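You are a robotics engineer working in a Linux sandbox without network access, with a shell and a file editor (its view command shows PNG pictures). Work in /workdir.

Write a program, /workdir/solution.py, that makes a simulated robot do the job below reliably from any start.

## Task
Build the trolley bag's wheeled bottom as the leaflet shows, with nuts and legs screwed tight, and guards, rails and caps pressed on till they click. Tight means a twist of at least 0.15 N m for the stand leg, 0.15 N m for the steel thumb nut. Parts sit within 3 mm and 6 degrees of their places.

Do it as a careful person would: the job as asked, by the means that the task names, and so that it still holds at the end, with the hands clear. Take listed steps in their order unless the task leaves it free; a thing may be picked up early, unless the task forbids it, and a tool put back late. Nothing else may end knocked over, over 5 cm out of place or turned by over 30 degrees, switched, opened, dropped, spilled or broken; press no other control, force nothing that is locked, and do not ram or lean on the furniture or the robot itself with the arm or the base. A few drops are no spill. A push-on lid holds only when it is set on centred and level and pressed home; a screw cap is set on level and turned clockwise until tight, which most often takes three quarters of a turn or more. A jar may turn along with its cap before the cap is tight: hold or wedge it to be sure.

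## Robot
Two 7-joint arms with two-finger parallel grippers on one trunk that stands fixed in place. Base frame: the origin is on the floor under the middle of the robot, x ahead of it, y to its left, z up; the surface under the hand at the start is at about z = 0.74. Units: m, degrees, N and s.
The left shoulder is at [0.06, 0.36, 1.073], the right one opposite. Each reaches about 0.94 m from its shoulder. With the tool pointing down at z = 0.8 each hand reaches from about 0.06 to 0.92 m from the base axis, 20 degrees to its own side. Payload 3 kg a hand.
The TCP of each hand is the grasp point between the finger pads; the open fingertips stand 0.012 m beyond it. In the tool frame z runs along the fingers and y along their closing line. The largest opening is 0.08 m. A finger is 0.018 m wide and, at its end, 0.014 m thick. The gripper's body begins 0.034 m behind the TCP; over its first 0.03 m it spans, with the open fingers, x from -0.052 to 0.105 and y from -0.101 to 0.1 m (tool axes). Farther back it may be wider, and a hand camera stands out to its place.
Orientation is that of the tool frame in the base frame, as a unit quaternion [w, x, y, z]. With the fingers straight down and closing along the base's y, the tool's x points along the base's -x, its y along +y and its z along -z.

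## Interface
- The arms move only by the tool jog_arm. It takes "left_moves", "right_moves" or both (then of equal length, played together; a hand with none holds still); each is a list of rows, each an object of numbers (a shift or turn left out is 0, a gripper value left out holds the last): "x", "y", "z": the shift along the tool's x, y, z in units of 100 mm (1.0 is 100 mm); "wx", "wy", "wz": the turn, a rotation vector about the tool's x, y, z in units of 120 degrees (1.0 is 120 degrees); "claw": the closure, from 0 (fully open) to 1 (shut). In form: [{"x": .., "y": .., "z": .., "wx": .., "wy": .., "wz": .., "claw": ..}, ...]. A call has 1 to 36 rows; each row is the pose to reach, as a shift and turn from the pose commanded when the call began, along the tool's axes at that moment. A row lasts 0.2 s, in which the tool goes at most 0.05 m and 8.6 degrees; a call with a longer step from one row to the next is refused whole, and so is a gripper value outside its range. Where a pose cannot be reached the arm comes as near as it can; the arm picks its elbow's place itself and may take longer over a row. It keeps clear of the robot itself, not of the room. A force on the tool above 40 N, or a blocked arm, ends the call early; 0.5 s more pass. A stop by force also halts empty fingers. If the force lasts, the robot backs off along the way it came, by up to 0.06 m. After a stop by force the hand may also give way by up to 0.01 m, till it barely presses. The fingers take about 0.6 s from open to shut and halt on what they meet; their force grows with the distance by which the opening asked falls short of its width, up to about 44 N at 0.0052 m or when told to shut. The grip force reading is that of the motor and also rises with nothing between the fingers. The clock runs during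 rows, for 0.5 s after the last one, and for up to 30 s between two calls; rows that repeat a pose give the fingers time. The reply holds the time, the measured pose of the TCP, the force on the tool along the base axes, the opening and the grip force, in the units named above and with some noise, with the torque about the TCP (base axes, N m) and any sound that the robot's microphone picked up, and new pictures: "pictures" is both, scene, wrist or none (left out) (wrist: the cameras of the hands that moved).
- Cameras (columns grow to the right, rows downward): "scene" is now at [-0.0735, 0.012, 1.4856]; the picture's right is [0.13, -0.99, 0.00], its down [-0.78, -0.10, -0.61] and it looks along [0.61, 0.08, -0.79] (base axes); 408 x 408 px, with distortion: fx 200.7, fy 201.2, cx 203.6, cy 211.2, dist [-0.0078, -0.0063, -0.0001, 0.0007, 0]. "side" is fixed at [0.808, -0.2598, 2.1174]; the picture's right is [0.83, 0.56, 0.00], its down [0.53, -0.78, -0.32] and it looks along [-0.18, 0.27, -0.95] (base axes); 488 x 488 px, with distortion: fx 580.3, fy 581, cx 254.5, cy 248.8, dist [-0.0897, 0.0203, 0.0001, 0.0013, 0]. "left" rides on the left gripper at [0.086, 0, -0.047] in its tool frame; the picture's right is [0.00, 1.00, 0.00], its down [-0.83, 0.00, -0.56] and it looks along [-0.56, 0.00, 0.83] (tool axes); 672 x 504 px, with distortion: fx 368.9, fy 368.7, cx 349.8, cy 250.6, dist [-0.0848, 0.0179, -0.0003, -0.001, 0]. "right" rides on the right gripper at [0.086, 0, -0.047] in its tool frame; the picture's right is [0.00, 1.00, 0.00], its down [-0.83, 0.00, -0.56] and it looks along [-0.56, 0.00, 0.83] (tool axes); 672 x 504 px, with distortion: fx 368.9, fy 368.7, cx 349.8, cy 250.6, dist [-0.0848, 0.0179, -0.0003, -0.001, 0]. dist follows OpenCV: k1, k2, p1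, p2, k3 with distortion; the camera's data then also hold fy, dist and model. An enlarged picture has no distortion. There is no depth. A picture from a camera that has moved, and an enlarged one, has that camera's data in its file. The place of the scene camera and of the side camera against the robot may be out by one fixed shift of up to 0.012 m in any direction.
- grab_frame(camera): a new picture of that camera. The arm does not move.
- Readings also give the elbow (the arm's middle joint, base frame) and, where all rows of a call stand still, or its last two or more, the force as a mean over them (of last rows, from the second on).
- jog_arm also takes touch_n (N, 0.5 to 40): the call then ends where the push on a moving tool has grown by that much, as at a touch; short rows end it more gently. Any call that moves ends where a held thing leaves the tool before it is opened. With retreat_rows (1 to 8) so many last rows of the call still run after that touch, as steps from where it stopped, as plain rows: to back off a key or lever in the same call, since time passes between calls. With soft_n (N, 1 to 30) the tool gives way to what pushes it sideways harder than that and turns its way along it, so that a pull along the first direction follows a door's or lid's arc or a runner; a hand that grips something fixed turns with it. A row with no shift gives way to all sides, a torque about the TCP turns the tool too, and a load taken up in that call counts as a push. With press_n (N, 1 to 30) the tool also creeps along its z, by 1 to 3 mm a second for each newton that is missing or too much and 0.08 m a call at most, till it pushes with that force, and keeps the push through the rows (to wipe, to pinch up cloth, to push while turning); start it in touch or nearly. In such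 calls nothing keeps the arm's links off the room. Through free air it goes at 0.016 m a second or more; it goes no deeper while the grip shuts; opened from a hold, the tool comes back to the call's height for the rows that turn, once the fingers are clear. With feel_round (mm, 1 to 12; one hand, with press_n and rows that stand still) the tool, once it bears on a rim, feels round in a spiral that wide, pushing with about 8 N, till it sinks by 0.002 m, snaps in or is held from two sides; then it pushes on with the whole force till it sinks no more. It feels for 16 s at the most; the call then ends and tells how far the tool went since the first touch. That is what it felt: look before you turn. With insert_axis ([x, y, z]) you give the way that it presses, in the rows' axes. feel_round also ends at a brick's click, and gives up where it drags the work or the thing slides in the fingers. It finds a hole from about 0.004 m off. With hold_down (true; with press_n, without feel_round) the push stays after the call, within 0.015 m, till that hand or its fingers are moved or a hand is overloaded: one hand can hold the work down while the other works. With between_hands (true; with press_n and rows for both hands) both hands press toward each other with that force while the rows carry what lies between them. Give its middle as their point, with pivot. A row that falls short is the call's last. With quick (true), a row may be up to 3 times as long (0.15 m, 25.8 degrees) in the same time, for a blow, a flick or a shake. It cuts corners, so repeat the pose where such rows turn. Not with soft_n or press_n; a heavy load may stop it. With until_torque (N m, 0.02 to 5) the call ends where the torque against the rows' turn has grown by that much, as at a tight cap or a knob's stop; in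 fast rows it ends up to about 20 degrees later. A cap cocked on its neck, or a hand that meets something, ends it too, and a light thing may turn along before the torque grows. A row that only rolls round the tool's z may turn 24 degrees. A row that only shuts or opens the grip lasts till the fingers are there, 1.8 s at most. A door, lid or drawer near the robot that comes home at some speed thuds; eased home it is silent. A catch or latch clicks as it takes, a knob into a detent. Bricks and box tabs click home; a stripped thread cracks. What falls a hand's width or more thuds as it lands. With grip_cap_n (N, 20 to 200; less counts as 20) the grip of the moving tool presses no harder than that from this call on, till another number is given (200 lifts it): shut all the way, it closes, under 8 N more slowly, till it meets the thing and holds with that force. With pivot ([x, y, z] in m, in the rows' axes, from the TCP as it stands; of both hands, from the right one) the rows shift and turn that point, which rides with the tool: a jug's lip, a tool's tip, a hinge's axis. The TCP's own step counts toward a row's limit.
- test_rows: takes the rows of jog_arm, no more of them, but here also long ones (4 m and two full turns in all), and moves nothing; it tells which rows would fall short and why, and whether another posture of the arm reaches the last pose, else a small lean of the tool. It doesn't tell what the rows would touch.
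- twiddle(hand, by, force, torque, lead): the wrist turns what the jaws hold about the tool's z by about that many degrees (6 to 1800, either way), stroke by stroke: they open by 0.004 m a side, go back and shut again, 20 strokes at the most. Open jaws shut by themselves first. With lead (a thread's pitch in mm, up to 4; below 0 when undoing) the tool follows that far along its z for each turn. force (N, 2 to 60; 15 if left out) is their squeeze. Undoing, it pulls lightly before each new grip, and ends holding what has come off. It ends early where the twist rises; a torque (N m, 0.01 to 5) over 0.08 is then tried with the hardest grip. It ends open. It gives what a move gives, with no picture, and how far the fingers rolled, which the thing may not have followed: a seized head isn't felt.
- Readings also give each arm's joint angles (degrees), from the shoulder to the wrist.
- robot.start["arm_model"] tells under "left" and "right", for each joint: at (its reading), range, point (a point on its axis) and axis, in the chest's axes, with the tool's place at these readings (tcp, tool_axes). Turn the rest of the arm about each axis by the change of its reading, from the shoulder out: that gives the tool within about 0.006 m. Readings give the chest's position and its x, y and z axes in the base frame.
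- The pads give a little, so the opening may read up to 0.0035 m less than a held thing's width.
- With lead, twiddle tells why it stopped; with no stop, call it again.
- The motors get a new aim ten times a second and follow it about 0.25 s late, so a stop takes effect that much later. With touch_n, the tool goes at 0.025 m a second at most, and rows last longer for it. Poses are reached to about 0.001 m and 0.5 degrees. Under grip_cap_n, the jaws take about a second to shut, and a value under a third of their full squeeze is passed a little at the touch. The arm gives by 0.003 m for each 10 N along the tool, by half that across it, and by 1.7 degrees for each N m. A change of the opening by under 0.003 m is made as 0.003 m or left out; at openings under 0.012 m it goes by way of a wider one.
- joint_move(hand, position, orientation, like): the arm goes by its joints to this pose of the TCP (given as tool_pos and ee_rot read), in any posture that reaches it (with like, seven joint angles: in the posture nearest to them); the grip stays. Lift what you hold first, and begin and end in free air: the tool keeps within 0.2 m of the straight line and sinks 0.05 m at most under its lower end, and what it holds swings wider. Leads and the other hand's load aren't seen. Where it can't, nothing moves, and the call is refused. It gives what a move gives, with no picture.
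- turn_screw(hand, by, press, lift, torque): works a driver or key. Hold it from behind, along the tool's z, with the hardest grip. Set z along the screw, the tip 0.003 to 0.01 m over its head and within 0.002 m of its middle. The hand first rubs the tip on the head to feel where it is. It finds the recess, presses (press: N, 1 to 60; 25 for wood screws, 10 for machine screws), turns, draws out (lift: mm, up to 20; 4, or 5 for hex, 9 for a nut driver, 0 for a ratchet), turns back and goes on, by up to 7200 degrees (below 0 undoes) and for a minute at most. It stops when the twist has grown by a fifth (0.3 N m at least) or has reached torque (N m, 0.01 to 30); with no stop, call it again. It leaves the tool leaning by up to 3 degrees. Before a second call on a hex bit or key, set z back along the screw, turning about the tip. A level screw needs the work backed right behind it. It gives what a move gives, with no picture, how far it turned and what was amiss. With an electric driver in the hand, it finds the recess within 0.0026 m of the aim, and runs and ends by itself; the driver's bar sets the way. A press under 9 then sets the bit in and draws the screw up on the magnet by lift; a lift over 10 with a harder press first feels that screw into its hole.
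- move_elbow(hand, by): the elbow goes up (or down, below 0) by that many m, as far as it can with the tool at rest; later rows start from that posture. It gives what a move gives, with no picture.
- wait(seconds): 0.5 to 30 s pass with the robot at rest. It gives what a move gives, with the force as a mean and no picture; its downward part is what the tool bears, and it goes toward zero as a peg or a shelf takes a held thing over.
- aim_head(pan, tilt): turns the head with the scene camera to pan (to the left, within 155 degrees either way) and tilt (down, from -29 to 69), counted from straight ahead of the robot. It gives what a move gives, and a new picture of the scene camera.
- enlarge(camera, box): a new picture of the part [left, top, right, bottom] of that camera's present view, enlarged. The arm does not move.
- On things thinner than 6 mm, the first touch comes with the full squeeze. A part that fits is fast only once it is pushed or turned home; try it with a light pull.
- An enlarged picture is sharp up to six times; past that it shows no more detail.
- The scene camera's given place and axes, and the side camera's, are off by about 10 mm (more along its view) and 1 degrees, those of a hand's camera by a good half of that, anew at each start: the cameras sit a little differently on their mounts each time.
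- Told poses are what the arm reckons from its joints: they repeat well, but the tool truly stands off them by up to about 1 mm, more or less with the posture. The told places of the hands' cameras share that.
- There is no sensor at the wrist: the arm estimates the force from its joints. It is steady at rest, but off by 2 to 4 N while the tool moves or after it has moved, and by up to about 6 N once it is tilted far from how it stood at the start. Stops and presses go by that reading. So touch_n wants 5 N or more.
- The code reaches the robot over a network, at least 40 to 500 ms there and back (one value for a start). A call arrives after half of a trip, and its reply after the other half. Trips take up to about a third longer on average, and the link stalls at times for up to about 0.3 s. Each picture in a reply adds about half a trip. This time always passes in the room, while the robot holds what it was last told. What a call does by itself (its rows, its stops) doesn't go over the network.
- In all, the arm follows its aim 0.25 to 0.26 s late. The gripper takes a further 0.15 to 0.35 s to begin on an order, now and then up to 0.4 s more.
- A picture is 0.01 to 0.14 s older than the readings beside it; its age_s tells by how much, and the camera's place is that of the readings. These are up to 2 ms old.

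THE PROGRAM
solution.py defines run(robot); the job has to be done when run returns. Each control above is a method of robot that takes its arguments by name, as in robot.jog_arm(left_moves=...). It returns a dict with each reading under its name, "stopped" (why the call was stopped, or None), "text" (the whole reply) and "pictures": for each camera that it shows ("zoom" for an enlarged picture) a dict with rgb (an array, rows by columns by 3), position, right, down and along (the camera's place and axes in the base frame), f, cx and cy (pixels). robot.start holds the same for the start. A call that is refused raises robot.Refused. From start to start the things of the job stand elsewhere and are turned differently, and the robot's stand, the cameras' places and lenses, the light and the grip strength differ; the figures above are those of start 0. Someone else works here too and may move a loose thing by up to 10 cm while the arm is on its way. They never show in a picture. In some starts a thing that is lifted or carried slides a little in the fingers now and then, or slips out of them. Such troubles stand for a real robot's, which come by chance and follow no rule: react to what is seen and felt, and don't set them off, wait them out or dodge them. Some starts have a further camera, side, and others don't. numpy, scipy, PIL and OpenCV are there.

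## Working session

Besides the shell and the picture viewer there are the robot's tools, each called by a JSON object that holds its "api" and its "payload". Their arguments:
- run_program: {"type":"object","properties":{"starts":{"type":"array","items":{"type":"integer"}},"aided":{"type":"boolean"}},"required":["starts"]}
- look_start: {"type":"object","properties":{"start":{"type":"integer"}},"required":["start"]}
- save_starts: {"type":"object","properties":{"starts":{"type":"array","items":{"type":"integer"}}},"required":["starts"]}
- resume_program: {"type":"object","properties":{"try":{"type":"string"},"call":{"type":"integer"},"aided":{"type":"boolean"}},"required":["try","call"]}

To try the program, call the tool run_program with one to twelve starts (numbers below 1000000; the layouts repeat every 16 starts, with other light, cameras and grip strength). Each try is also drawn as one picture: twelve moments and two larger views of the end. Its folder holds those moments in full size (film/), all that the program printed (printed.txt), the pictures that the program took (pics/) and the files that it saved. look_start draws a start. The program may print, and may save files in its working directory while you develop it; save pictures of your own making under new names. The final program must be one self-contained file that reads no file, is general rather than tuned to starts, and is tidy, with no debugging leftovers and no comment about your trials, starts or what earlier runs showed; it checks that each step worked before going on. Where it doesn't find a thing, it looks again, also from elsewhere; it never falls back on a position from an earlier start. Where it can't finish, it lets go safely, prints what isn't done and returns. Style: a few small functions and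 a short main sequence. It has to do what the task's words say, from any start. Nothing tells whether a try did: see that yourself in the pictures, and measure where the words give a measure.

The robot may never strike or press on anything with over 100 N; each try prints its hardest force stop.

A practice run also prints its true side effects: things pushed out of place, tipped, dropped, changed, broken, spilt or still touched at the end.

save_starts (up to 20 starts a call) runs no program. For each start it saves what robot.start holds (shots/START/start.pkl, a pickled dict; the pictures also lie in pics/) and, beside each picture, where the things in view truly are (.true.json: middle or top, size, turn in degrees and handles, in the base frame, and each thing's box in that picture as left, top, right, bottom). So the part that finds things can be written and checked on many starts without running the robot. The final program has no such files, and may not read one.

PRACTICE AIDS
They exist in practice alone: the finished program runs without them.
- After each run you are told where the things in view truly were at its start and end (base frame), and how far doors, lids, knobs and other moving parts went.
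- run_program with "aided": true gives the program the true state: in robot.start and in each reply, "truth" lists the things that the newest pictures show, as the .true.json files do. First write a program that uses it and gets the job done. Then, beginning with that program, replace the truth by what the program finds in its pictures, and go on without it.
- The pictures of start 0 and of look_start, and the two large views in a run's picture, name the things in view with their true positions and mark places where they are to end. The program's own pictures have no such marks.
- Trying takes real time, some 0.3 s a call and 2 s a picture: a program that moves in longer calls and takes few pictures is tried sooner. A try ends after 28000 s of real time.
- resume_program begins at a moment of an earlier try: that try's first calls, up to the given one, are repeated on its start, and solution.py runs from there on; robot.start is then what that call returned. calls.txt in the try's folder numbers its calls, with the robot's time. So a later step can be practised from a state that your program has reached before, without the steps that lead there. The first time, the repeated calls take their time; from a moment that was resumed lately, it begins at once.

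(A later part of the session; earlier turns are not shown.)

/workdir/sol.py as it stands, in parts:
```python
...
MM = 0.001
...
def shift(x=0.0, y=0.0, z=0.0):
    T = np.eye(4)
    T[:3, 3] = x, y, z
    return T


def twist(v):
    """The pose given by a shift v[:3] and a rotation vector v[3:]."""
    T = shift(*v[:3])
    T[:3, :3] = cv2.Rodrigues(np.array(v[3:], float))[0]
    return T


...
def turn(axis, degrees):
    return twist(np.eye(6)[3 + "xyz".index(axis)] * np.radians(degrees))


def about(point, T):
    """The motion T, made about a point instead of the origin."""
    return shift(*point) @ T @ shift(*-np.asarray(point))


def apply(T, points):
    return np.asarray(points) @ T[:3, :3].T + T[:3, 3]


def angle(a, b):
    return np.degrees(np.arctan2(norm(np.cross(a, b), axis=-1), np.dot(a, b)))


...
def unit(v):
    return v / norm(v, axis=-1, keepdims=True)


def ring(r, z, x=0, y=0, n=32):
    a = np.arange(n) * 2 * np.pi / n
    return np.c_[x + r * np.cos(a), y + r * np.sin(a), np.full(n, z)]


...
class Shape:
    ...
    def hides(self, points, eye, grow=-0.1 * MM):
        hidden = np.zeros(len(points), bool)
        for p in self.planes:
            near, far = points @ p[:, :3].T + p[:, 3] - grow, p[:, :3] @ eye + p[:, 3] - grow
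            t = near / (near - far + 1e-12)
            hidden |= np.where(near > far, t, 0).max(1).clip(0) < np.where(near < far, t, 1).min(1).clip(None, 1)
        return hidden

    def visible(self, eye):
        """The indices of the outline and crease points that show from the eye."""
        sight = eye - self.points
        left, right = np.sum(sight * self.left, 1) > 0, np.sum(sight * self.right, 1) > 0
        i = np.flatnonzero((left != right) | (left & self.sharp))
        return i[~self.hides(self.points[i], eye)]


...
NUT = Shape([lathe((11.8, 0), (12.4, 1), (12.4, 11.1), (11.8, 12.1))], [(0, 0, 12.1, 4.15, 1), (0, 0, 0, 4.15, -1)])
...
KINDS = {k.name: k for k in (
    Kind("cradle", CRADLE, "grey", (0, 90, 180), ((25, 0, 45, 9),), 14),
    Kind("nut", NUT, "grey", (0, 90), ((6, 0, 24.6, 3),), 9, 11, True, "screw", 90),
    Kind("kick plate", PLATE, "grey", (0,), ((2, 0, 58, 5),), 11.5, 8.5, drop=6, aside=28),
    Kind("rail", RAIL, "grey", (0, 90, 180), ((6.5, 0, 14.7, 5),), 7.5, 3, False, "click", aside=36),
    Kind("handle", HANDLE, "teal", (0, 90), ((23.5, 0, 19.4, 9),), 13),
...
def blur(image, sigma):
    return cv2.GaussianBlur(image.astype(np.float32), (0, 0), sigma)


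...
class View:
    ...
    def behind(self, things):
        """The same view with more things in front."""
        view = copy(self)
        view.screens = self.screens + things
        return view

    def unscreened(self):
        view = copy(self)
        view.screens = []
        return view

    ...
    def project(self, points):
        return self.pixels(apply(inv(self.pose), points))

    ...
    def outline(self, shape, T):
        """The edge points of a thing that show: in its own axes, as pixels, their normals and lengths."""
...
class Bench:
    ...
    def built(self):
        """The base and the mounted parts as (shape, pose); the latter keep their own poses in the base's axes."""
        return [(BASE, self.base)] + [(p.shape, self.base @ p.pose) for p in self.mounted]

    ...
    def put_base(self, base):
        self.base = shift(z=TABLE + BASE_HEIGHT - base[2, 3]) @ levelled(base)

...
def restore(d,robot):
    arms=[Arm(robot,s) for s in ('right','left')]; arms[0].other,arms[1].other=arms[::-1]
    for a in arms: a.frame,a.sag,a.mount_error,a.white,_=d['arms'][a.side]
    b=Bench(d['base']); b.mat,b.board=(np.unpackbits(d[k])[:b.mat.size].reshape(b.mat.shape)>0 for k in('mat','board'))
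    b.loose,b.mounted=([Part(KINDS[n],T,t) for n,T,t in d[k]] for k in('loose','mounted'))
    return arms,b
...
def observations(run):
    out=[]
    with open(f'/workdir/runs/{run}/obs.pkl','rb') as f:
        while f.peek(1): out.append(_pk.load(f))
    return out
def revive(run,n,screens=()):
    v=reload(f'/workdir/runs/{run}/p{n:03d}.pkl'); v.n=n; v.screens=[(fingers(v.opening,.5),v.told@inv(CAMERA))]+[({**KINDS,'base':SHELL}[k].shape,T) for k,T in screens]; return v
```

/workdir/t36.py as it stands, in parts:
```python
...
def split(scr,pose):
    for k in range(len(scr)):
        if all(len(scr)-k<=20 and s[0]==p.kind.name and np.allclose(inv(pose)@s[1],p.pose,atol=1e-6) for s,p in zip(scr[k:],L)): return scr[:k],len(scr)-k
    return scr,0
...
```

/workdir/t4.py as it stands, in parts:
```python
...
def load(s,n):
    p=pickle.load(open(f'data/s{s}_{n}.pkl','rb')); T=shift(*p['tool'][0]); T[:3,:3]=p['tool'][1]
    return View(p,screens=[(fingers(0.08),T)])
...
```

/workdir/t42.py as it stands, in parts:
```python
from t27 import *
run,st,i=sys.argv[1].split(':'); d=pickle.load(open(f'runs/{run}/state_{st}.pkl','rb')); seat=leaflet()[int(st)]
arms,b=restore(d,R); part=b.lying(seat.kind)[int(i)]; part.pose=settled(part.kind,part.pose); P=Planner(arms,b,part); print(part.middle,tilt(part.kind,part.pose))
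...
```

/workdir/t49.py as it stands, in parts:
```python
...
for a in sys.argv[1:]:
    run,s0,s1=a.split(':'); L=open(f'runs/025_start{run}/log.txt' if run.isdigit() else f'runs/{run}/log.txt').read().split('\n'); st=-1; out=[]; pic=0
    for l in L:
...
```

```bash
cd /workdir; for a in 4:2 13:3 21:5; do r=${a%:*}; s=${a#*:}; echo "== $a"; awk -v s=$s '/^STATE/{on=($2==s)} on' runs/025_start$r/log.txt | grep -E "^(gap|loose|tight|lowered|felt|held|TROUBLE|measure|plan)" | sed -n 1,24p | cut -c1-170; done
```

```text
== 4:2
measure nut [ 550.6 -508.5  744.2] 0.0 8.2 [0.79, 0.71] [294]
plan right True [-81.  -0.   0.] [30. -0.  0.] [ 87. 108.   5.] 0 0 60
measure nut [ 550.  -508.6  744.8] 0.0 5.0 [0.79, 0.66, 0.6] [371]
TROUBLE injected drop
gap nut [0.1 0.1 0.8] [-0.1  0.1 -0. ] [  0.19 385.79]
gap nut [-0.3 -0.2 -0.1] [ 0.1 -0.  -0. ] [  0.16 316.21]
measure nut [ 647.7 -123.1  772.5] 0.0 7.8 [0.8, 0.67] [246]
plan left True [-13.  -0.   0.] [30. -0.  0.] [ 87. 108.   5.] 0 0 60
measure nut [ 647.2 -123.9  773.2] 0.0 6.4 [0.75, 0.65] [223]
held nut [ 0.2  0.  -0.5  0.1  0.5 -0. ] 0.81
lowered [ 0.5 -0.3 -0.7]
gap nut [-0.2 -0.6  0.9] [ 0.6  0.4 -0. ] [  0.74 355.04]
gap nut [-0.2 -0.2  0.8] [-0.2  0.1 -0. ] [  0.66 341.77]
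loose nut 0 0 0 0.4 3/45 3/45 -1/45 3/45 -3/45 -1/45 3/45 4/45 -3/45 -6/45 -2/45 1/45 -1/45 -10/45 -11/45 2/45 0/45 5/45 11/45 10/45
gap nut [-0.1 -0.3  0. ] [ 0.4 -0.  -0. ] [  0.71 327.71]
gap nut [-0.4  0.2 -0.2] [-0.2 -0.   0. ] [  0.66 304.61]
loose nut 0 0 0 -0.3 -8/38 -7/38 -7/38 -9/38 -4/38 -9/38 -1/38 1/38 -1/38 3/38 -4/38 -2/38 -1/38 -1/38 9/38 7/38 2/38 3/38 10/38 12/38
gap nut [-0.6 -0.4 -0.8] [-0.1 -0.3  0. ] [  0.75 300.68]
gap nut [-0.2 -0.1  0.2] [0.1 0.  0. ] [  0.69 303.14]
loose nut 0 0 0 -0.2 2/45 5/45 9/45 4/45 10/45 5/45 -3/45 -4/45 -10/45 -5/45 -5/45 4/45 2/45 6/45 0/45 7/45 5/45 0/45 2/45 7/45
gap nut [-0.3 -0.3  0.1] [0.2 0.1 0. ] [  0.75 315.28]
gap nut [-0.3  0.2  0.2] [-0.2 -0.  -0. ] [  0.64 332.22]
loose nut 0 0 0 -0.0 5/45 10/45 12/45 12/45 14/45 16/45 17/45 7/45 1/45 7/45 5/45 -1/45 1/45 -1/45 -3/45 4/45 11/45 6/45 10/45 4/45
gap nut [-0.3  0.1  0.2] [ 0.4 -0.  -0. ] [  0.73 343.39]
== 13:3
measure nut [ 468.3 -364.9  752.2] 0.0 6.6 [0.78, 0.64] [307]
plan right True [-7. -0.  0.] [30. -0.  0.] [-13. 108.   5.] 0 0 60
measure nut [ 468.2 -364.8  752.8] 0.0 6.3 [0.79, 0.65, 0.56] [423]
TROUBLE injected drop
gap nut [-0.  -0.2 -1.4] [ 0.1 -0.   0. ] [  0.11 311.99]
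gap nut [ 0.  -0.  -0.3] [0. 0. 0.] [  0.1  319.41]
measure nut [ 507.1 -138.5  744.7] 0.0 6.1 [0.78, 0.65] [288]
plan right True [-3. -0.  0.] [30. -0.  0.] [-13. 108.   5.] 0 0 60
measure nut [ 507.1 -138.8  744.9] 0.0 6.8 [0.79, 0.66, 0.53] [368]
held nut [ 0.2 -0.  -1.2  0.1  0.3 -0. ] 0.81
lowered [-0.  -0.3 -0.3]
gap nut [-0.2  0.3 -0.2] [-0.1  0.1  0. ] [  0.69 403.11]
gap nut [-0.3 -0.1  0.5] [-0.   0.4 -0. ] [  0.63 454.68]
loose nut 0 0 0 0.1 6/38 4/38 11/38 9/38 2/38 1/38 -2/38 2/38 1/38 9/38 16/38 6/38 11/38 11/38 3/38 1/38 -2/38 9/38 -1/38 -1/38
gap nut [0.2 0.2 0.1] [0.1 0.3 0. ] [  0.75 400.92]
gap nut [0.  0.1 0.5] [-0.2  0.5  0. ] [  0.69 446.17]
loose nut 0 0 0 -0.0 1/44 0/44 -6/44 5/44 4/44 4/44 10/44 13/44 5/44 6/44 2/44 -6/44 7/44 9/44 16/44 6/44 1/44 3/44 7/44 -3/44
gap nut [-0.1  0.1  0.6] [0.1 0.3 0. ] [  0.67 454.22]
gap nut [-0.6  0.6  0.4] [-0.1  0.3 -0. ] [  0.62 450.14]
loose nut 0 0 0 0.0 1/48 11/48 3/48 9/48 6/48 4/48 -16/48 3/48 2/48 3/48 1/48 -5/48 -1/48 -7/48 0/48 9/48 4/48 8/48 9/48 -6/48
gap nut [-0.1  0.   0.4] [-0.1  0.5 -0. ] [  0.65 453.93]
gap nut [-0.1 -0.4  0.3] [-0.   0.2 -0. ] [  0.58 449.99]
loose nut 0 0 0 0.0 -6/38 2/38 0/38 -3/38 -4/38 5/38 -6/38 -7/38 -2/38 1/38 3/38 -5/38 -7/38 3/38 7/38 1/38 6/38 8/38 1/38 13/38
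gap nut [-0.   0.1 -0. ] [ 0.1  0.3 -0. ] [  0.74 399.18]
== 21:5
TROUBLE the nut is no longer where it was
gap nut [-0.1 -0.1 -2.2] [ 0. -0.  0.] [  0.13 322.97]
gap nut [-0.1 -0.1  0.3] [ 0.1 -0.   0. ] [  0.08 402.73]
TROUBLE the nut is no longer where it was
gap nut [-0.1 -0.  -1.8] [ 0.  -0.1  0. ] [  0.1 328.4]
gap nut [ 0.2 -0.1  1.2] [0.  0.1 0. ] [  0.07 407.38]
TROUBLE the nut is no longer where it was
gap nut [ 0.  -0.2  0.1] [ 0.1  0.  -0. ] [  0.13 319.75]
gap nut [ 0.  -0.1  1.1] [ 0.  0. -0.] [  0.09 402.65]
measure nut [602.4 128.  772.2] 0.0 7.6 [0.76, 0.69] [270]
plan right True [21. -0.  0.] [29. -0.  0.] [ -13. -108.    5.] 0 0 45
measure nut [601.1 128.2 773.9] 0.0 5.6 [0.64, 0.58] [198]
TROUBLE injected drop
gap nut [-0.1 -0.1 -1.7] [ 0. -0.  0.] [  0.11 327.91]
gap nut [ 0.1 -0.   0.4] [0. 0. 0.] [  0.09 403.5 ]
measure nut [606.1 129.5 772.8] 0.0 8.1 [0.75, 0.71] [280]
plan right True [31. -0.  0.] [29. -0.  0.] [ -13. -108.    5.] 0 0 45
measure nut [604.  128.6 775.4] 0.0 4.6 [0.64, 0.58] [236]
held nut [-0.3 -0.   1.7  0.2  0.4 -0. ] 0.79
lowered [-0.4  0.1 -0. ]
gap nut [-0.2 -0.3  0.1] [-0.   0.3  0. ] [  0.75 350.26]
gap nut [-0.2 -0.1  0.6] [-0.1  0.4  0. ] [  0.7  412.39]
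loose nut 0 0 0 -0.0 5/44 8/44 10/44 9/44 12/44 18/44 19/44 17/44 13/44 15/44 17/44 19/44 9/44 13/44 13/44
gap nut [ 0.  -0.   0.2] [0.2 0.3 0. ] [  0.7  400.86]
```

```bash
cd /workdir; awk -v s=5 '/^STATE/{on=($2==s)} on' runs/025_start21/log.txt | grep -E "^(gap|loose|tight|lowered|felt|held|TROUBLE|measure|plan)" | awk '{print NR": "$0}' | tail -12 | cut -c1-200; python3 - <<'E'
import pickle
for r,ps in (('4',(153,166,170,180)),('13',(159,172,176)),('21',(250,256,268,272,300,340,380))):
    f=open(f'/workdir/runs/025_start{r}/truth.pkl','rb'); T={}
    while f.peek(1):
        n,t=pickle.load(f); T[n]=t
    for p in ps: print(r,p,[(t['centre'],t['tilt']) for t in T[p] if 'nut' in t['name']])
E
```

```text
63: loose nut 0 0 0 0.0 -3/44 1/44 3/44 -2/44 1/44 3/44 -2/44 -3/44 -11/44 -11/44 -11/44 -16/44 -19/43 -8/43 -8/43
64: gap nut [-0.  -0.4  0.4] [-0.   0.1  0. ] [  0.69 407.94]
65: TROUBLE the nut does not get tight
66: gap nut [-0.2  0.1  1.1] [ 0.1 -0.1 -0. ] [  0.67 406.53]
67: gap nut [ 0.1  0.2 -0. ] [-0. -0. -0.] [  0.7  337.43]
68: gap nut [-0.2 -0.   0.5] [-0.1  0.4 -0. ] [  0.69 413.34]
69: gap nut [ 0.2 -0.2  0.4] [-0.   0.3  0. ] [  0.72 413.58]
70: loose nut 0 0 0 0.1 20/43 11/43 8/43 4/43 14/43 12/43 6/43 6/43 9/43 2/43 11/43 6/43 7/43 8/43 13/43
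71: gap nut [-0.   0.4  0.3] [-0.   0.1 -0. ] [  0.69 423.2 ]
72: gap nut [-0.3 -0.1  0.4] [-0.1  0.2 -0. ] [  0.65 410.74]
73: tight nut 0 1 0 0.0 28/48 21/48 19/48 18/48 18/46 9/46 10/46 17/48 17/46
74: gap nut [-0.   0.3  0.7] [ 0.1  0.2 -0. ] [  0.67 424.98]
4 153 [([0.723, -0.495, 0.75], 22), ([0.463, -0.485, 0.752], 36), ([0.604, -0.459, 0.754], 0), ([0.549, -0.509, 0.746], 0)]
4 166 [([0.723, -0.495, 0.75], 22), ([0.463, -0.485, 0.752], 36), ([0.604, -0.459, 0.754], 0), ([0.646, -0.124, 0.774], 180)]
4 170 [([0.723, -0.495, 0.75], 22), ([0.463, -0.485, 0.752], 36), ([0.604, -0.459, 0.754], 0), ([0.715, 0.027, 0.779], 180)]
4 180 [([0.723, -0.495, 0.75], 22), ([0.463, -0.485, 0.752], 36), ([0.604, -0.459, 0.754], 0), ([0.714, 0.029, 0.779], 180)]
13 159 [([0.685, -0.4, 0.754], 0), ([0.757, -0.408, 0.754], 0), ([0.469, -0.366, 0.754], 0), ([0.717, 0.074, 0.779], 0)]
13 172 [([0.685, -0.4, 0.754], 0), ([0.757, -0.408, 0.754], 0), ([0.508, -0.14, 0.746], 180), ([0.717, 0.074, 0.779], 0)]
13 176 [([0.685, -0.4, 0.754], 0), ([0.757, -0.408, 0.754], 0), ([0.617, 0.075, 0.779], 180), ([0.717, 0.074, 0.779], 0)]
21 250 [([0.674, 0.22, 0.779], 0), ([0.669, 0.004, 0.779], 0), ([0.6, 0.128, 0.774], 180), ([0.574, 0.222, 0.779], 0)]
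21 256 [([0.674, 0.22, 0.779], 0), ([0.669, 0.004, 0.779], 0), ([0.603, 0.129, 0.774], 180), ([0.574, 0.222, 0.779], 0)]
21 268 [([0.674, 0.22, 0.779], 0), ([0.669, 0.004, 0.779], 0), ([0.603, 0.129, 0.774], 180), ([0.574, 0.222, 0.779], 0)]
21 272 [([0.674, 0.22, 0.779], 0), ([0.669, 0.004, 0.779], 0), ([0.603, 0.129, 0.774], 180), ([0.574, 0.222, 0.779], 0)]
21 300 [([0.674, 0.221, 0.779], 0), ([0.67, 0.005, 0.779], 0), ([0.57, 0.007, 0.779], 180), ([0.574, 0.223, 0.779], 0)]
21 340 [([0.675, 0.221, 0.779], 0), ([0.672, 0.005, 0.779], 0), ([0.573, 0.006, 0.779], 180), ([0.575, 0.223, 0.779], 0)]
21 380 [([0.675, 0.221, 0.779], 0), ([0.673, 0.005, 0.779], 0), ([0.574, 0.007, 0.779], 180), ([0.575, 0.222, 0.779], 0)]
```

```bash
cd /workdir; cat > t50.py <<'E'
from sol import *
import sys
ims=[]
for run,ns in (('025_start4',(151,152,153,165,166,168)),('025_start13',(157,158,159,171,172,173)),('025_start21',(27,28,29,254,255,256))):
    obs={}
    for what,name,pose,vs in observations(run):
        if what=='measure' and name=='nut':
            for n,_ in vs: obs.setdefault(n,pose)
    for n in ns:
        if n not in obs: ims.append(np.zeros((260,260,3),np.uint8)); continue
        v=revive(run,n); c=v.project(apply(obs[n],NUT.middle)[None])[0].astype(int); r=int(1.7*0.0124*369/norm(obs[n][:3,3]-v.eye))+2
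        im=np.pad(v.rgb[...,::-1],((99,99),(99,99),(0,0)))[c[1]+99-r:c[1]+99+r,c[0]+99-r:c[0]+99+r]
        im=cv2.resize(im,(260,260),interpolation=cv2.INTER_CUBIC); cv2.putText(im,str(n),(4,14),0,.5,(0,255,255)); ims.append(im)
cv2.imwrite('v/a.png',np.vstack([np.hstack(ims[k:k+6]) for k in range(0,18,6)]))
E
python3 t50.py
```

```text
(no output)
```

View /workdir/v/a.png

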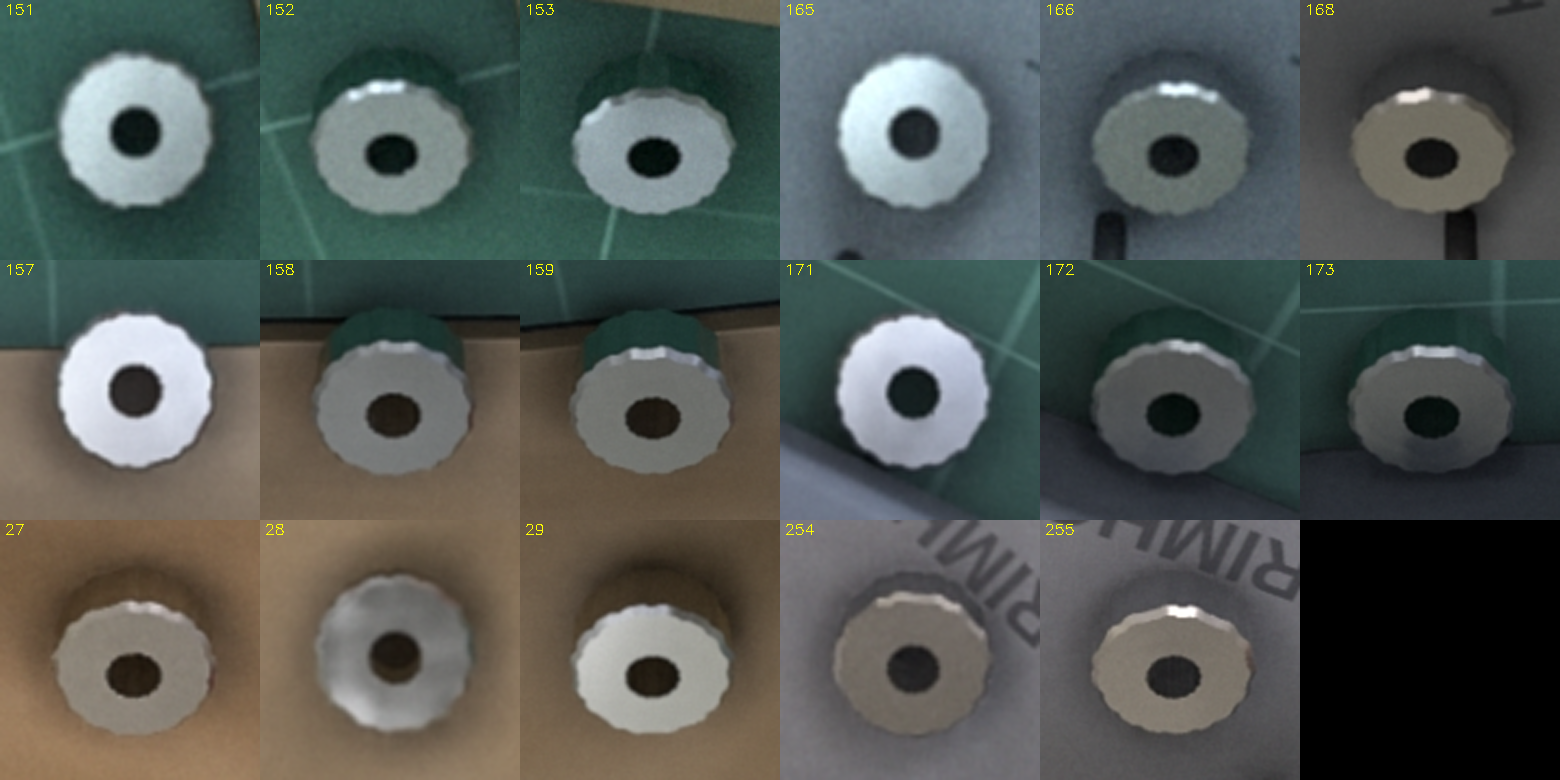

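```bash
cd /workdir; cat > t51.py <<'E'
# t51.py run:n:x,y,z[:r] ... crops round a point with last measure overlay
from sol import *
import sys
ims=[]; S=310
for a in sys.argv[1:]:
    run,ns,p,*r=a.split(':'); run=f'025_start{run}' if run.isdigit() else run; P=np.array([float(x) for x in p.split(',')])*MM; R=float(r[0])*MM if r else .05
    obs={}
    for what,name,pose,vs in observations(run):
        if what=='measure':
            for n,_ in vs: obs[n]=(name,pose)
    for n in map(int,ns.split(',')):
        v=revive(run,n); c=v.project(P[None])[0].astype(int); r=int(R*369/norm(P-v.eye))+2; sc=S/(2*r)
        rgb=(255*(v.rgb[...,::-1]/255.)**.7).astype(np.uint8)
        im=np.pad(rgb,((300,300),(300,300),(0,0)))[c[1]+300-r:c[1]+300+r,c[0]+300-r:c[0]+300+r]
        im=cv2.resize(im,(S,S),interpolation=cv2.INTER_CUBIC) if im.size else np.zeros((S,S,3),np.uint8)
        if n in obs:
            for q in (v.outline(KINDS[obs[n][0]].shape,obs[n][1])[1]-c+r+.5)*sc: cv2.circle(im,(int(q[0]*16),int(q[1]*16)),12,(0,255,255),-1,cv2.LINE_AA,4)
        cv2.putText(im,f'{run[-2:]} {n}',(4,14),0,.5,(0,255,0)); ims.append(im)
while len(ims)%5: ims.append(ims[0]*0)
cv2.imwrite('v/a.png',np.vstack([np.hstack(ims[k:k+5]) for k in range(0,len(ims),5)]))
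E
python3 t51.py 4:702,703:463,-486,750:35 4:761,762,763:504,-565,752:35 4:890,891:691,-247,760:90 4:1098,1100:555,113,762:70 8:157:636,-93,746:90 6:320,321:701,123,771:90 21:415,416:652,100,780:90 23:245:476,41,747:90 8:281,282:535,3,779:40 8:554:656,236,757:70 9:306,307:619,76,741:100
```

```text
(no output)
```

View /workdir/v/a.png

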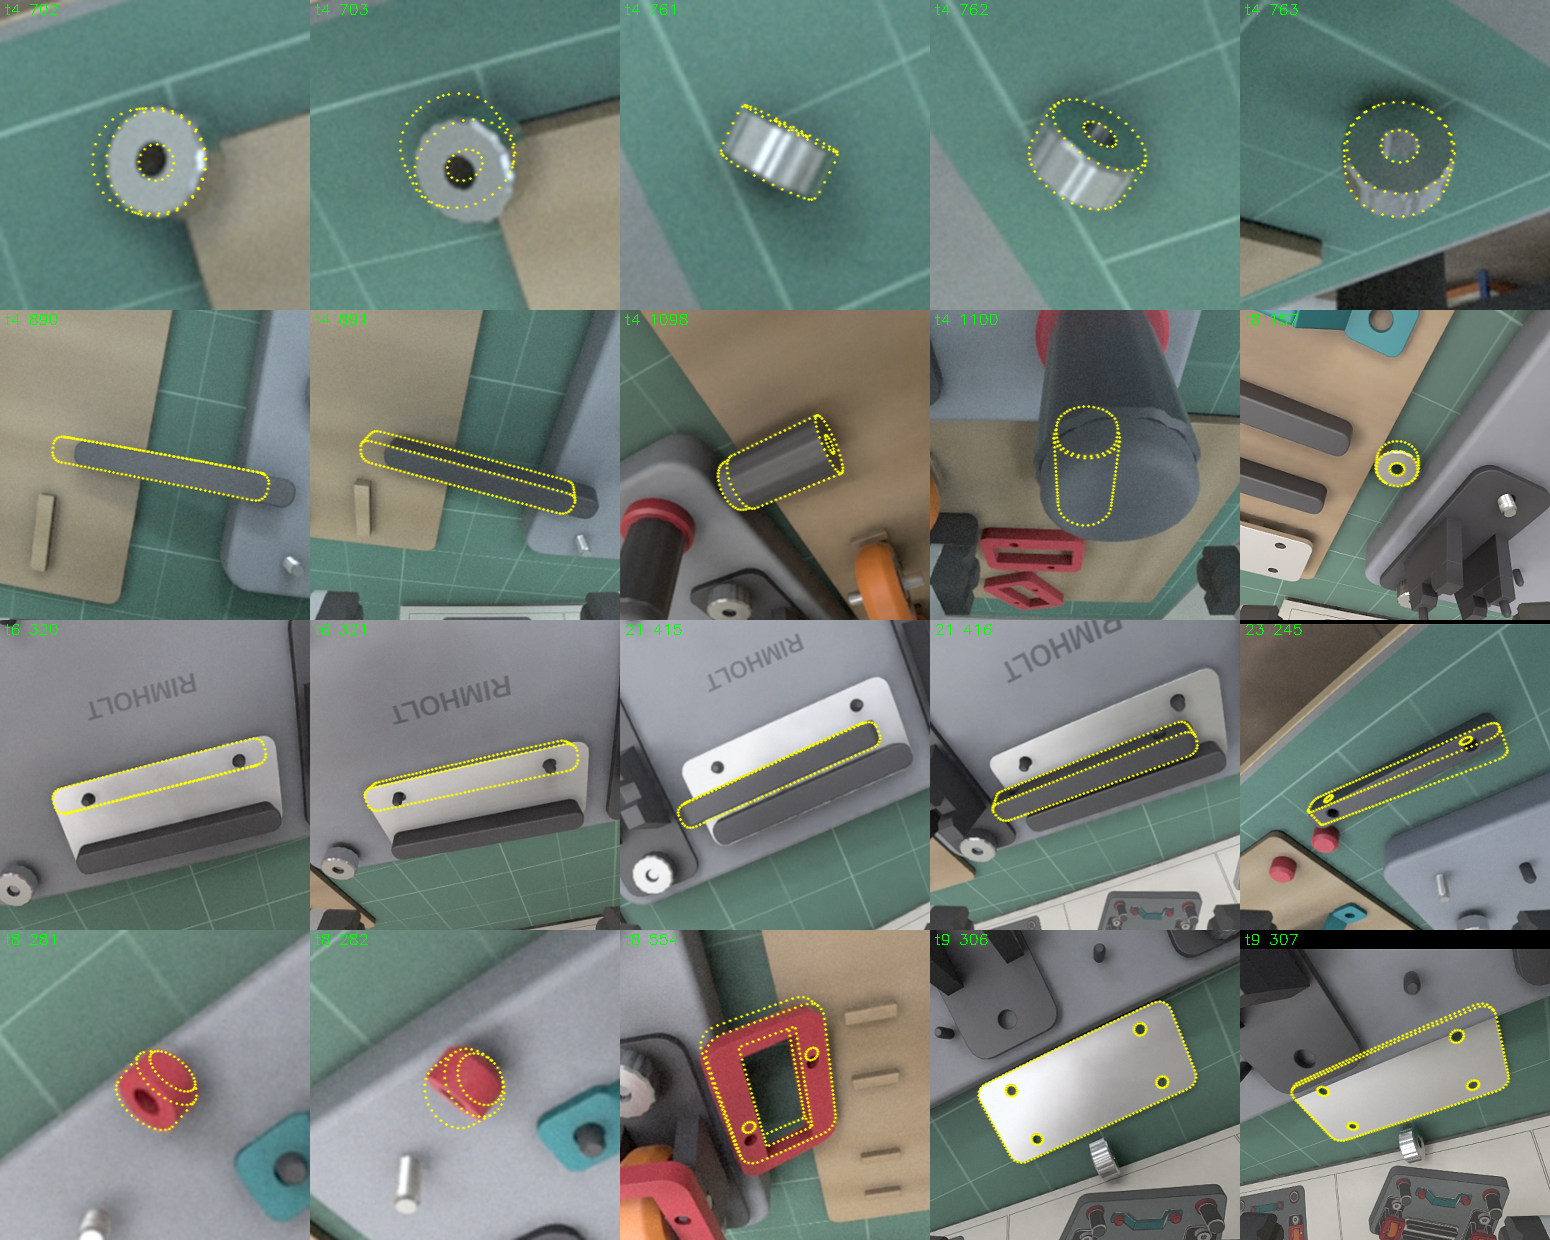

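```bash
cd /workdir; cat > t52.py <<'E'
# t52.py run:name:p0:p1 -> truth of that kind seen in these pictures
import pickle,sys
for a in sys.argv[1:]:
    r,name,p0,p1=a.split(':'); r=f'025_start{r}' if r.isdigit() else r
    f=open(f'/workdir/runs/{r}/truth.pkl','rb'); S={}
    while f.peek(1):
        n,t=pickle.load(f)
        if int(p0)<=n<=int(p1):
            for x in t or []:
                if name in x['name']: S.setdefault((tuple(round(c*1000/3)*3 for c in x['centre']),round(x['tilt']/3)*3),[]).append(n)
    print(a,*[f'{k[0]} t{k[1]} p{v[:4]}' for k,v in S.items()],sep=' | ')
E
python3 t52.py 18:plate:293:330 9:trolley:741:770 18:trolley:561:590 9:nut:230:280 13:nut:780:850 6:nut:180:260 18:nut:180:260 4:nut:690:760 9:cradle:19:110 13:cradle:19:50 17:cradle:19:50 18:cradle:19:50 19:cradle:24:50 23:cradle:19:50 0:cradle:19:50 4:cradle:19:50
```

```text
18:plate:293:330 | (627, -150, 780) t21 p[293, 294, 295, 296]
9:trolley:741:770 | (507, -96, 765) t129 p[741, 742, 743, 744] | (516, 180, 801) t90 p[741, 742, 743, 744]
18:trolley:561:590 | (588, 51, 810) t90 p[561, 562, 563, 564] | (561, 117, 801) t90 p[561, 562, 563, 564]
9:nut:230:280 | (471, 180, 780) t0 p[230, 231, 232, 233] | (564, -39, 780) t0 p[230, 231, 232, 233] | (570, 177, 780) t0 p[230, 231, 232, 233] | (597, -201, 765) t0 p[230, 231, 232, 233]
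13:nut:780:850 | (723, -132, 780) t0 p[780, 781, 782, 783] | (675, -234, 768) t0 p[780, 781, 782, 783] | (639, 90, 780) t180 p[780, 781, 782, 783] | (741, 81, 780) t0 p[780, 781, 782, 783]
6:nut:180:260 | (729, 6, 780) t0 p[180, 181, 182, 183] | (639, 228, 780) t0 p[180, 181, 182, 183] | (1014, -1347, 12) t90 p[180, 181, 182, 183] | (741, 222, 780) t0 p[180, 181, 182, 183] | (657, 234, 780) t0 p[188, 189, 190, 191] | (756, 222, 780) t0 p[188, 189, 190, 191] | (726, 6, 780) t0 p[189, 190, 191, 192]
18:nut:180:260 | (513, 126, 780) t0 p[180, 181, 182, 183] | (381, -276, 753) t0 p[180, 181, 182, 183] | (615, -102, 780) t90 p[180, 181, 182, 183] | (612, 126, 780) t0 p[180, 181, 182, 183] | (612, -90, 813) t0 p[194] | (615, -105, 780) t90 p[195, 196, 197, 198] | (612, -87, 810) t0 p[241] | (612, -90, 810) t0 p[258] | (618, -102, 780) t90 p[259, 260]
4:nut:690:760 | (723, -495, 750) t21 p[690] | (462, -486, 753) t36 p[690, 691, 692, 693] | (618, 51, 780) t0 p[690, 691, 692, 693] | (720, 57, 780) t180 p[690, 691, 692, 693] | (726, -381, 765) t0 p[691, 692, 693, 694] | (501, -564, 753) t90 p[747, 748, 749, 750]
9:cradle:19:110 | (627, 450, 771) t0 p[19, 20, 21, 22] | (525, 237, 783) t33 p[19, 20, 21, 22] | (516, 177, 828) t0 p[33] | (516, 177, 792) t0 p[34, 35, 36, 37] | (528, 246, 780) t24 p[34, 35, 36, 37] | (519, 57, 792) t0 p[106, 107, 108, 109] | (519, 60, 792) t0 p[110]
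13:cradle:19:50 | (714, 357, 771) t0 p[19, 20, 21, 22] | (690, 129, 786) t42 p[19, 20, 21, 22] | (666, 78, 828) t0 p[33] | (666, 78, 792) t0 p[34, 35, 36, 37] | (690, 135, 783) t57 p[34, 35, 36, 37]
17:cradle:19:50 | (732, 339, 771) t0 p[19, 20, 21, 22] | (708, 189, 798) t27 p[19, 20, 21, 22] | (663, 27, 828) t0 p[33] | (666, 27, 792) t0 p[34, 35, 36, 37]
18:cradle:19:50 | (576, 192, 777) t48 p[19, 20, 21, 22] | (615, 321, 771) t0 p[19, 20, 21, 22] | (564, 129, 831) t0 p[33] | (564, 126, 792) t0 p[34, 35, 36, 37]
19:cradle:24:50 | (687, 450, 771) t6 p[24, 25, 26, 27] | (735, 183, 780) t51 p[24, 25, 26, 27] | (666, 129, 828) t0 p[38] | (666, 129, 792) t0 p[39, 40, 41, 42]
23:cradle:19:50 | (678, 282, 783) t48 p[19, 20, 21, 22] | (714, 420, 771) t0 p[19, 20, 21, 22] | (666, 228, 828) t0 p[33] | (678, 285, 783) t60 p[34, 35, 36, 37] | (666, 228, 792) t0 p[34, 35, 36, 37]
0:cradle:19:50 | (666, 507, 771) t0 p[19, 20, 21, 22] | (651, 393, 771) t96 p[19, 20, 21, 22] | (615, 228, 828) t0 p[33] | (615, 228, 792) t0 p[34, 35, 36, 37]
4:cradle:19:50 | (690, 180, 774) t90 p[19, 20, 21, 22] | (717, 225, 771) t0 p[19, 20, 21, 22]
```

```bash
cd /workdir; python3 - <<'E'
import sys; sys.argv=['']
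from sol import *
ims=[]
for run,n in (('18',296),('18',297),('19',327),('19',328),('19',329),('6',312),('6',313),('6',315),('9',744),('9',749),('9',752),('9',753)):
    v=revive('025_start'+run,n); im=cv2.resize((255*(v.rgb[...,::-1]/255.)**.75).astype(np.uint8),None,fx=.59,fy=.59,interpolation=cv2.INTER_AREA); cv2.putText(im,f'{run} {n}',(4,14),0,.5,(0,255,255)); ims.append(im)
cv2.imwrite('v/a.png',np.vstack([np.hstack(ims[k:k+4]) for k in range(0,12,4)]))
E
```

```text
(no output)
```

View /workdir/v/a.png

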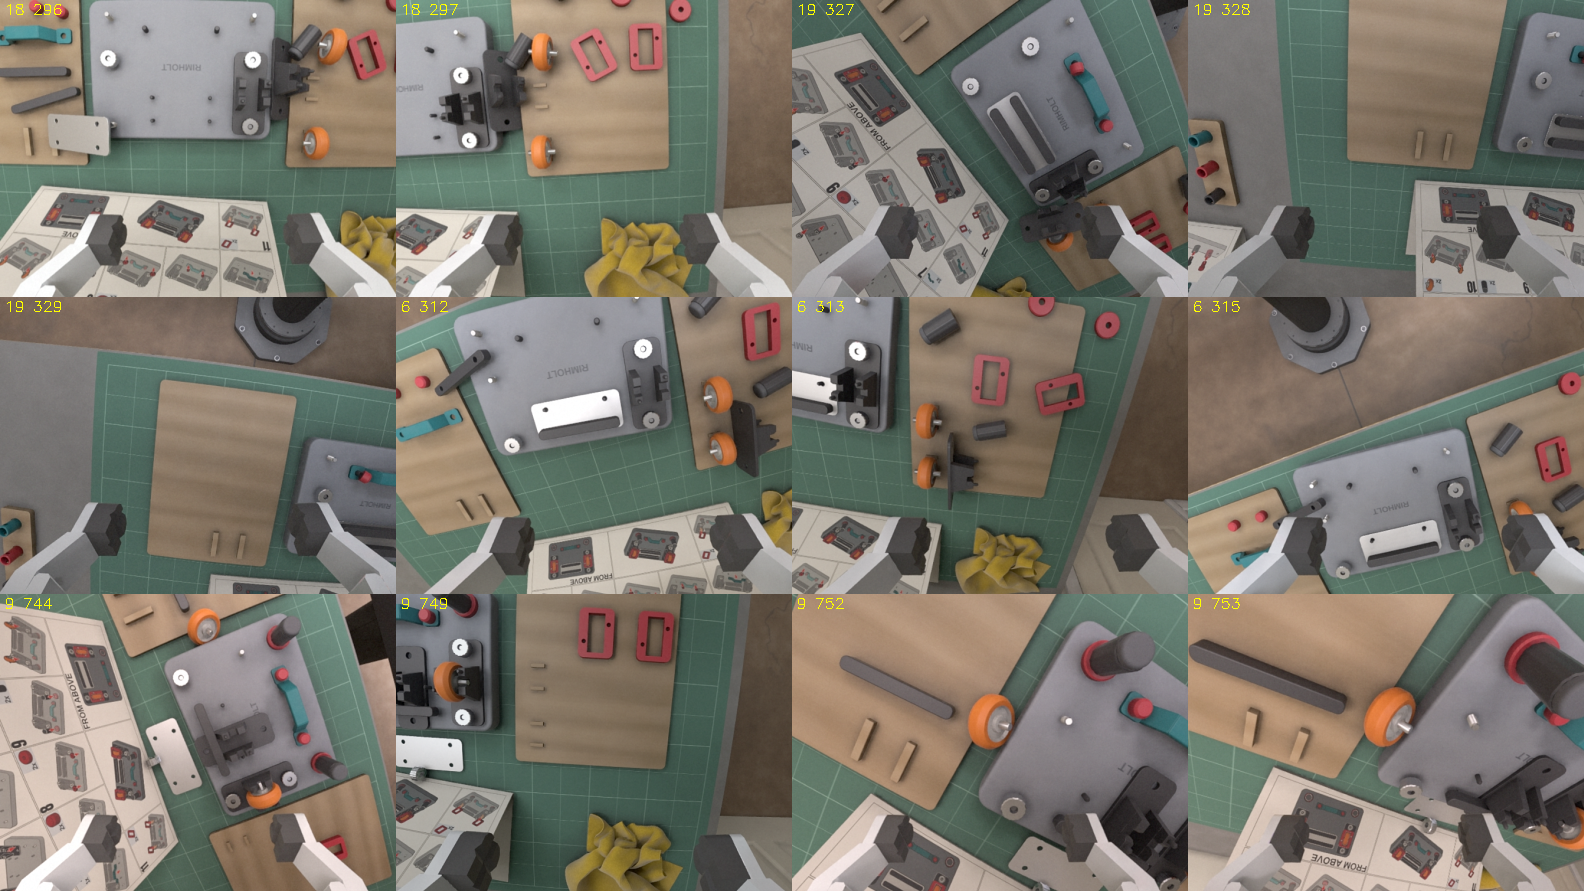

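```bash
cd /workdir; cat > cases.py <<'E'
from sol import *
import sol,pickle
sol.log=lambda *a:None; sol.record=lambda *a:None
class R: start={}
# run,state,kind,truth middle,picture range
CASES=[('4',4,'nut',(463,-485,752),(702,703)),('4',7,'rail',(691,-233,768),(890,891)),('8',11,'cap',(535,3,777),(281,282)),
('8',19,'guard',(656,236,762),(553,554)),('9',17,'wheel',(507,-96,765),(752,753)),('18',6,'kick plate',(627,-150,780),(293,303)),
('9',0,'cradle',(525,237,783),(19,29)),('13',0,'cradle',(690,129,786),(19,29)),('17',0,'cradle',(708,189,798),(19,29)),('18',0,'cradle',(576,192,777),(19,29)),
('19',0,'cradle',(735,183,780),(24,34)),('23',0,'cradle',(678,282,783),(19,29)),('0',0,'cradle',(651,393,771),(19,29)),('4',0,'cradle',(690,180,774),(19,29)),('6',0,'cradle',(834,392,772),(19,29)),
('9',5,'nut',(597,-201,765),(230,250)),('13',5,'nut',(675,-234,768),(780,800)),('4',4,'nut',(726,-381,765),(691,701)),
('21',8,'rail',(652,100,780),(415,416)),('23',8,'rail',(476,41,747),(244,245)),('0',9,'handle',(495,20,771),(329,330)),('18',5,'nut',(615,-105,780),(259,272)),('6',8,'rail',(640,-20,775),(309,319))]
_obs={}
def load(run,st,kind,P,rng):
    run=f'025_start{run}' if run.isdigit() else run; P=np.array(P)*MM
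    arms,b=restore(pickle.load(open(f'runs/{run}/state_{st}.pkl','rb')),R)
    bases={vs[0][0]:pose for what,name,pose,vs in _obs.setdefault(run,None) or observations(run) if what=='base'}
    k=[n for n in bases if n<=rng[1]]; b.put_base(bases[max(k)])
    vs=[]
    for n in range(rng[0],rng[1]+1):
        v=revive(run,n); uv=v.project(P[None])[0]; d=norm(P-v.eye)
        r=np.ptp(KINDS[kind].shape.corners,axis=0).max()*.4*369/d
        if (uv>r).all() and (uv<np.array([672,504])-r).all() and not v.screens[0][0].hides(apply(inv(v.screens[0][1]),P[None]),apply(inv(v.screens[0][1]),v.eye),.012)[0]: vs.append(v)
    vs.sort(key=lambda v:norm(P-v.eye))
    vs=[vs[0],next(v for v in vs[1:] if angle(v.eye-P,vs[0].eye-P)>12)]
    return arms,b,KINDS[kind],P,vs
def crop(v,P,R,items,txt,S=260):
    c=v.project(P[None])[0].astype(int); r=int(R*369/norm(P-v.eye))+2; sc=S/(2*r)
    rgb=(255*(v.rgb[...,::-1]/255.)**.7).astype(np.uint8)
    im=cv2.resize(np.pad(rgb,((400,400),(400,400),(0,0)))[c[1]+400-r:c[1]+400+r,c[0]+400-r:c[0]+400+r],(S,S),interpolation=cv2.INTER_CUBIC)
    for sh,T in items:
        for q in (v.outline(sh,T)[1]-c+r+.5)*sc: cv2.circle(im,(int(q[0]*16),int(q[1]*16)),9,(0,255,255),-1,cv2.LINE_AA,4)
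    cv2.putText(im,txt,(4,14),0,.45,(0,255,0)); return im
def sheet(ims,c=6):
    while len(ims)%c: ims.append(ims[0]*0)
    cv2.imwrite('v/a.png',np.vstack([np.hstack(ims[k:k+c]) for k in range(0,len(ims),c)]))
E
cat > srch.py <<'E'
from sol import *
from numpy.lib.stride_tricks import sliding_window_view
def loose_edges(view, cell):
    """By direction, how clear the edges are that the things in front do not explain, on a coarser grid."""
    gx, gy = (cv2.Sobel(view.image, -1, *d, scale=1 / 8) for d in ((1, 0), (0, 1)))
    slopes = np.array([np.sum((gx * x + gy * y) ** 2, 2) for x, y, _ in ring(1, 0, n=16)[:8]], np.float32)
    top = slopes.max(0) + 1e-9
    clear = top / (top + view.grain ** 2)
    for shape, T in view.screens:
        _, uv, normal, length = view.unscreened().outline(shape, T)
        along = normal[:, ::-1] * (1, -1) * length[:, None] / 2
        cv2.polylines(clear, np.rint(np.stack([uv - along, uv + along], 1)).astype(np.int32), False, 0, 5)
    maps = [blur(cv2.dilate(clear * (g / top) ** 3, np.ones((2 * cell + 1,) * 2)), cell * .7)[::cell, ::cell] for g in slopes]
    return maps - .5 * np.mean(maps, 0)

def facings(kind, sight):
    """Turns of a kind, some 20 degrees apart, that show it from all sides to an eye along the sight."""
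    for polar in range(0, 181, 15 if kind.round else 20):
        n = 1 if kind.round else int(9 * np.sin(np.radians(polar))) + 1
        for azimuth in np.arange(n) * 180 / n:
            yield turn("x", polar) @ turn("z", azimuth)

def toward(a, b):
    return twist((0, 0, 0, *unit(np.cross(a, b) + 1e-12) * np.radians(angle(a, b))))

def hunches(kind, point, view, reach):
    shape, sight = kind.shape, view.eye - point
    scale = view.focal[0] / (-sight @ view.pose[:3, 2])
    cell = max(1, round(norm(np.ptp(shape.corners, axis=0)) * scale / 50))
    n = round(reach * scale / cell)
    windows = sliding_window_view(np.pad(loose_edges(view, cell), ((0,), (n,), (n,))), (2 * n + 1,) * 2, (1, 2))
    found = []
    for facing in facings(kind, sight):
        i = shape.visible(apply(inv(facing), (0, 0, norm(sight))) + shape.middle)
        i = i[np.linspace(0, len(i) - 1, 100).astype(int)]
        for spin in range(0, 360, 10):
            T = shift(*point) @ toward((0, 0, 1), sight) @ turn("z", spin) @ facing @ shift(*-shape.middle)
            uv = view.project(apply(T, shape.points[i]))
            along = view.project(apply(T, shape.points[i] + shape.spans[i])) - uv
            u, v = np.rint(uv / cell).astype(int).clip(0, np.array(windows.shape[2:0:-1]) - 1).T
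            w = norm(along, axis=1).astype(np.float32)
            votes = np.tensordot(w / w.sum(), windows[np.rint(np.arctan2(along[:, 0], -along[:, 1]) * 8 / np.pi).astype(int) % 8, v, u], 1)
            step = (np.array(np.unravel_index(votes.argmax(), votes.shape))[::-1] - n) * cell / scale
            found.append((votes.max(), about(view.eye, toward(-sight, view.pose[:3, :2] @ step - sight)) @ T))
    return sorted(found, key=lambda f: -f[0])
E
cat > t53.py <<'E'
from cases import *
from srch import *
import sys,time
rng=np.random.default_rng(0); ims=[]
for c in CASES:
    arms,b,kind,P,vs=load(*c); p0=P+(*rng.uniform(-.03,.03,2),0); p0[2]=.772
    things=b.built()+[(p.shape,p.pose) for p in b.loose if p.kind is not kind or norm(p.middle-P)>.05]
    vs=[v.behind(things) for v in vs]; t=time.time()
    H=hunches(kind,p0,vs[0],.06)
    uv=vs[0].project(P[None])[0]; sc=369/norm(P-vs[0].eye)
    d=[norm(vs[0].project(apply(T,kind.shape.middle)[None])[0]-uv)/sc*1e3 for s,T in H[:60]]
    print(c[:3],[v.n for v in vs],round(time.time()-t,1),len(H),[f'{s:.2f}/{x:.0f}' for (s,T),x in zip(H[:5],d)],sum(x<10 for x in d),flush=True)
    ims.append(crop(vs[0].unscreened(),P,.1,[(kind.shape,H[0][1])],f'{c[0]} {c[2]} {H[0][0]:.2f}'))
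sheet(ims)
E
python3 t53.py
```

```text
('4', 4, 'nut') [703, 702] 0.4 468 ['0.58/1', '0.58/2', '0.58/2', '0.58/2', '0.57/2'] 60
('4', 7, 'rail') [891, 890] 0.9 2016 ['0.52/10', '0.52/102', '0.52/102', '0.51/10', '0.51/28'] 9
('8', 11, 'cap') [282, 281] 2.6 468 ['0.65/1', '0.63/2', '0.62/1', '0.60/1', '0.60/1'] 60
('8', 19, 'guard') [554, 553] 1.1 2016 ['0.61/1', '0.58/1', '0.54/2', '0.52/73', '0.52/72'] 36
('9', 17, 'wheel') [753, 752] 0.6 468 ['0.62/4', '0.61/2', '0.59/1', '0.57/4', '0.57/1'] 60
('18', 6, 'kick plate') [300, 301] 0.9 2016 ['0.65/2', '0.63/2', '0.63/1', '0.61/3', '0.60/67'] 18
('9', 0, 'cradle') [20, 19] 1.0 2016 ['0.51/14', '0.50/15', '0.50/22', '0.50/2', '0.49/14'] 13
('13', 0, 'cradle') [21, 20] 1.0 2016 ['0.49/92', '0.48/85', '0.48/92', '0.48/67', '0.48/85'] 0
('17', 0, 'cradle') [23, 24] 1.0 2016 ['0.63/7', '0.62/2', '0.61/6', '0.61/6', '0.59/11'] 27
('18', 0, 'cradle') [20, 19] 1.0 2016 ['0.43/11', '0.42/14', '0.42/3', '0.42/19', '0.42/11'] 19
('19', 0, 'cradle') [26, 25] 1.1 2016 ['0.49/62', '0.47/62', '0.47/62', '0.47/62', '0.47/80'] 1
('23', 0, 'cradle') [21, 20] 1.1 2016 ['0.45/2', '0.44/5', '0.42/41', '0.41/41', '0.41/43'] 22
('0', 0, 'cradle') [23, 24] 1.1 2016 ['0.53/2', '0.49/56', '0.49/56', '0.48/57', '0.48/5'] 16
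('4', 0, 'cradle') [20, 23] 1.1 2016 ['0.46/10', '0.46/42', '0.46/26', '0.46/26', '0.46/11'] 4
('6', 0, 'cradle') [23, 22] 1.0 2016 ['0.45/2', '0.44/74', '0.44/7', '0.43/7', '0.43/43'] 14
('9', 5, 'nut') [235, 234] 0.8 468 ['0.65/4', '0.65/4', '0.65/3', '0.65/4', '0.65/3'] 60
('13', 5, 'nut') [781, 796] 0.6 468 ['0.55/3', '0.55/2', '0.55/3', '0.55/2', '0.55/2'] 56
('4', 4, 'nut') [693, 695] 1.3 468 ['0.43/3', '0.41/4', '0.41/3', '0.41/3', '0.41/4'] 58
('21', 8, 'rail') [416, 415] 1.0 2016 ['0.68/4', '0.68/1', '0.67/5', '0.67/5', '0.67/1'] 51
('23', 8, 'rail') [245, 244] 0.9 2016 ['0.62/4', '0.61/1', '0.61/1', '0.60/1', '0.60/13'] 42
('0', 9, 'handle') [330, 329] 0.9 2016 ['0.46/2', '0.46/32', '0.45/42', '0.45/42', '0.45/9'] 14
('18', 5, 'nut') [262, 263] 0.7 468 ['0.49/9', '0.49/3', '0.49/9', '0.49/3', '0.49/6'] 56
('6', 8, 'rail') [309, 319] 0.9 2016 ['0.64/28', '0.63/28', '0.62/29', '0.62/29', '0.62/28'] 0
```

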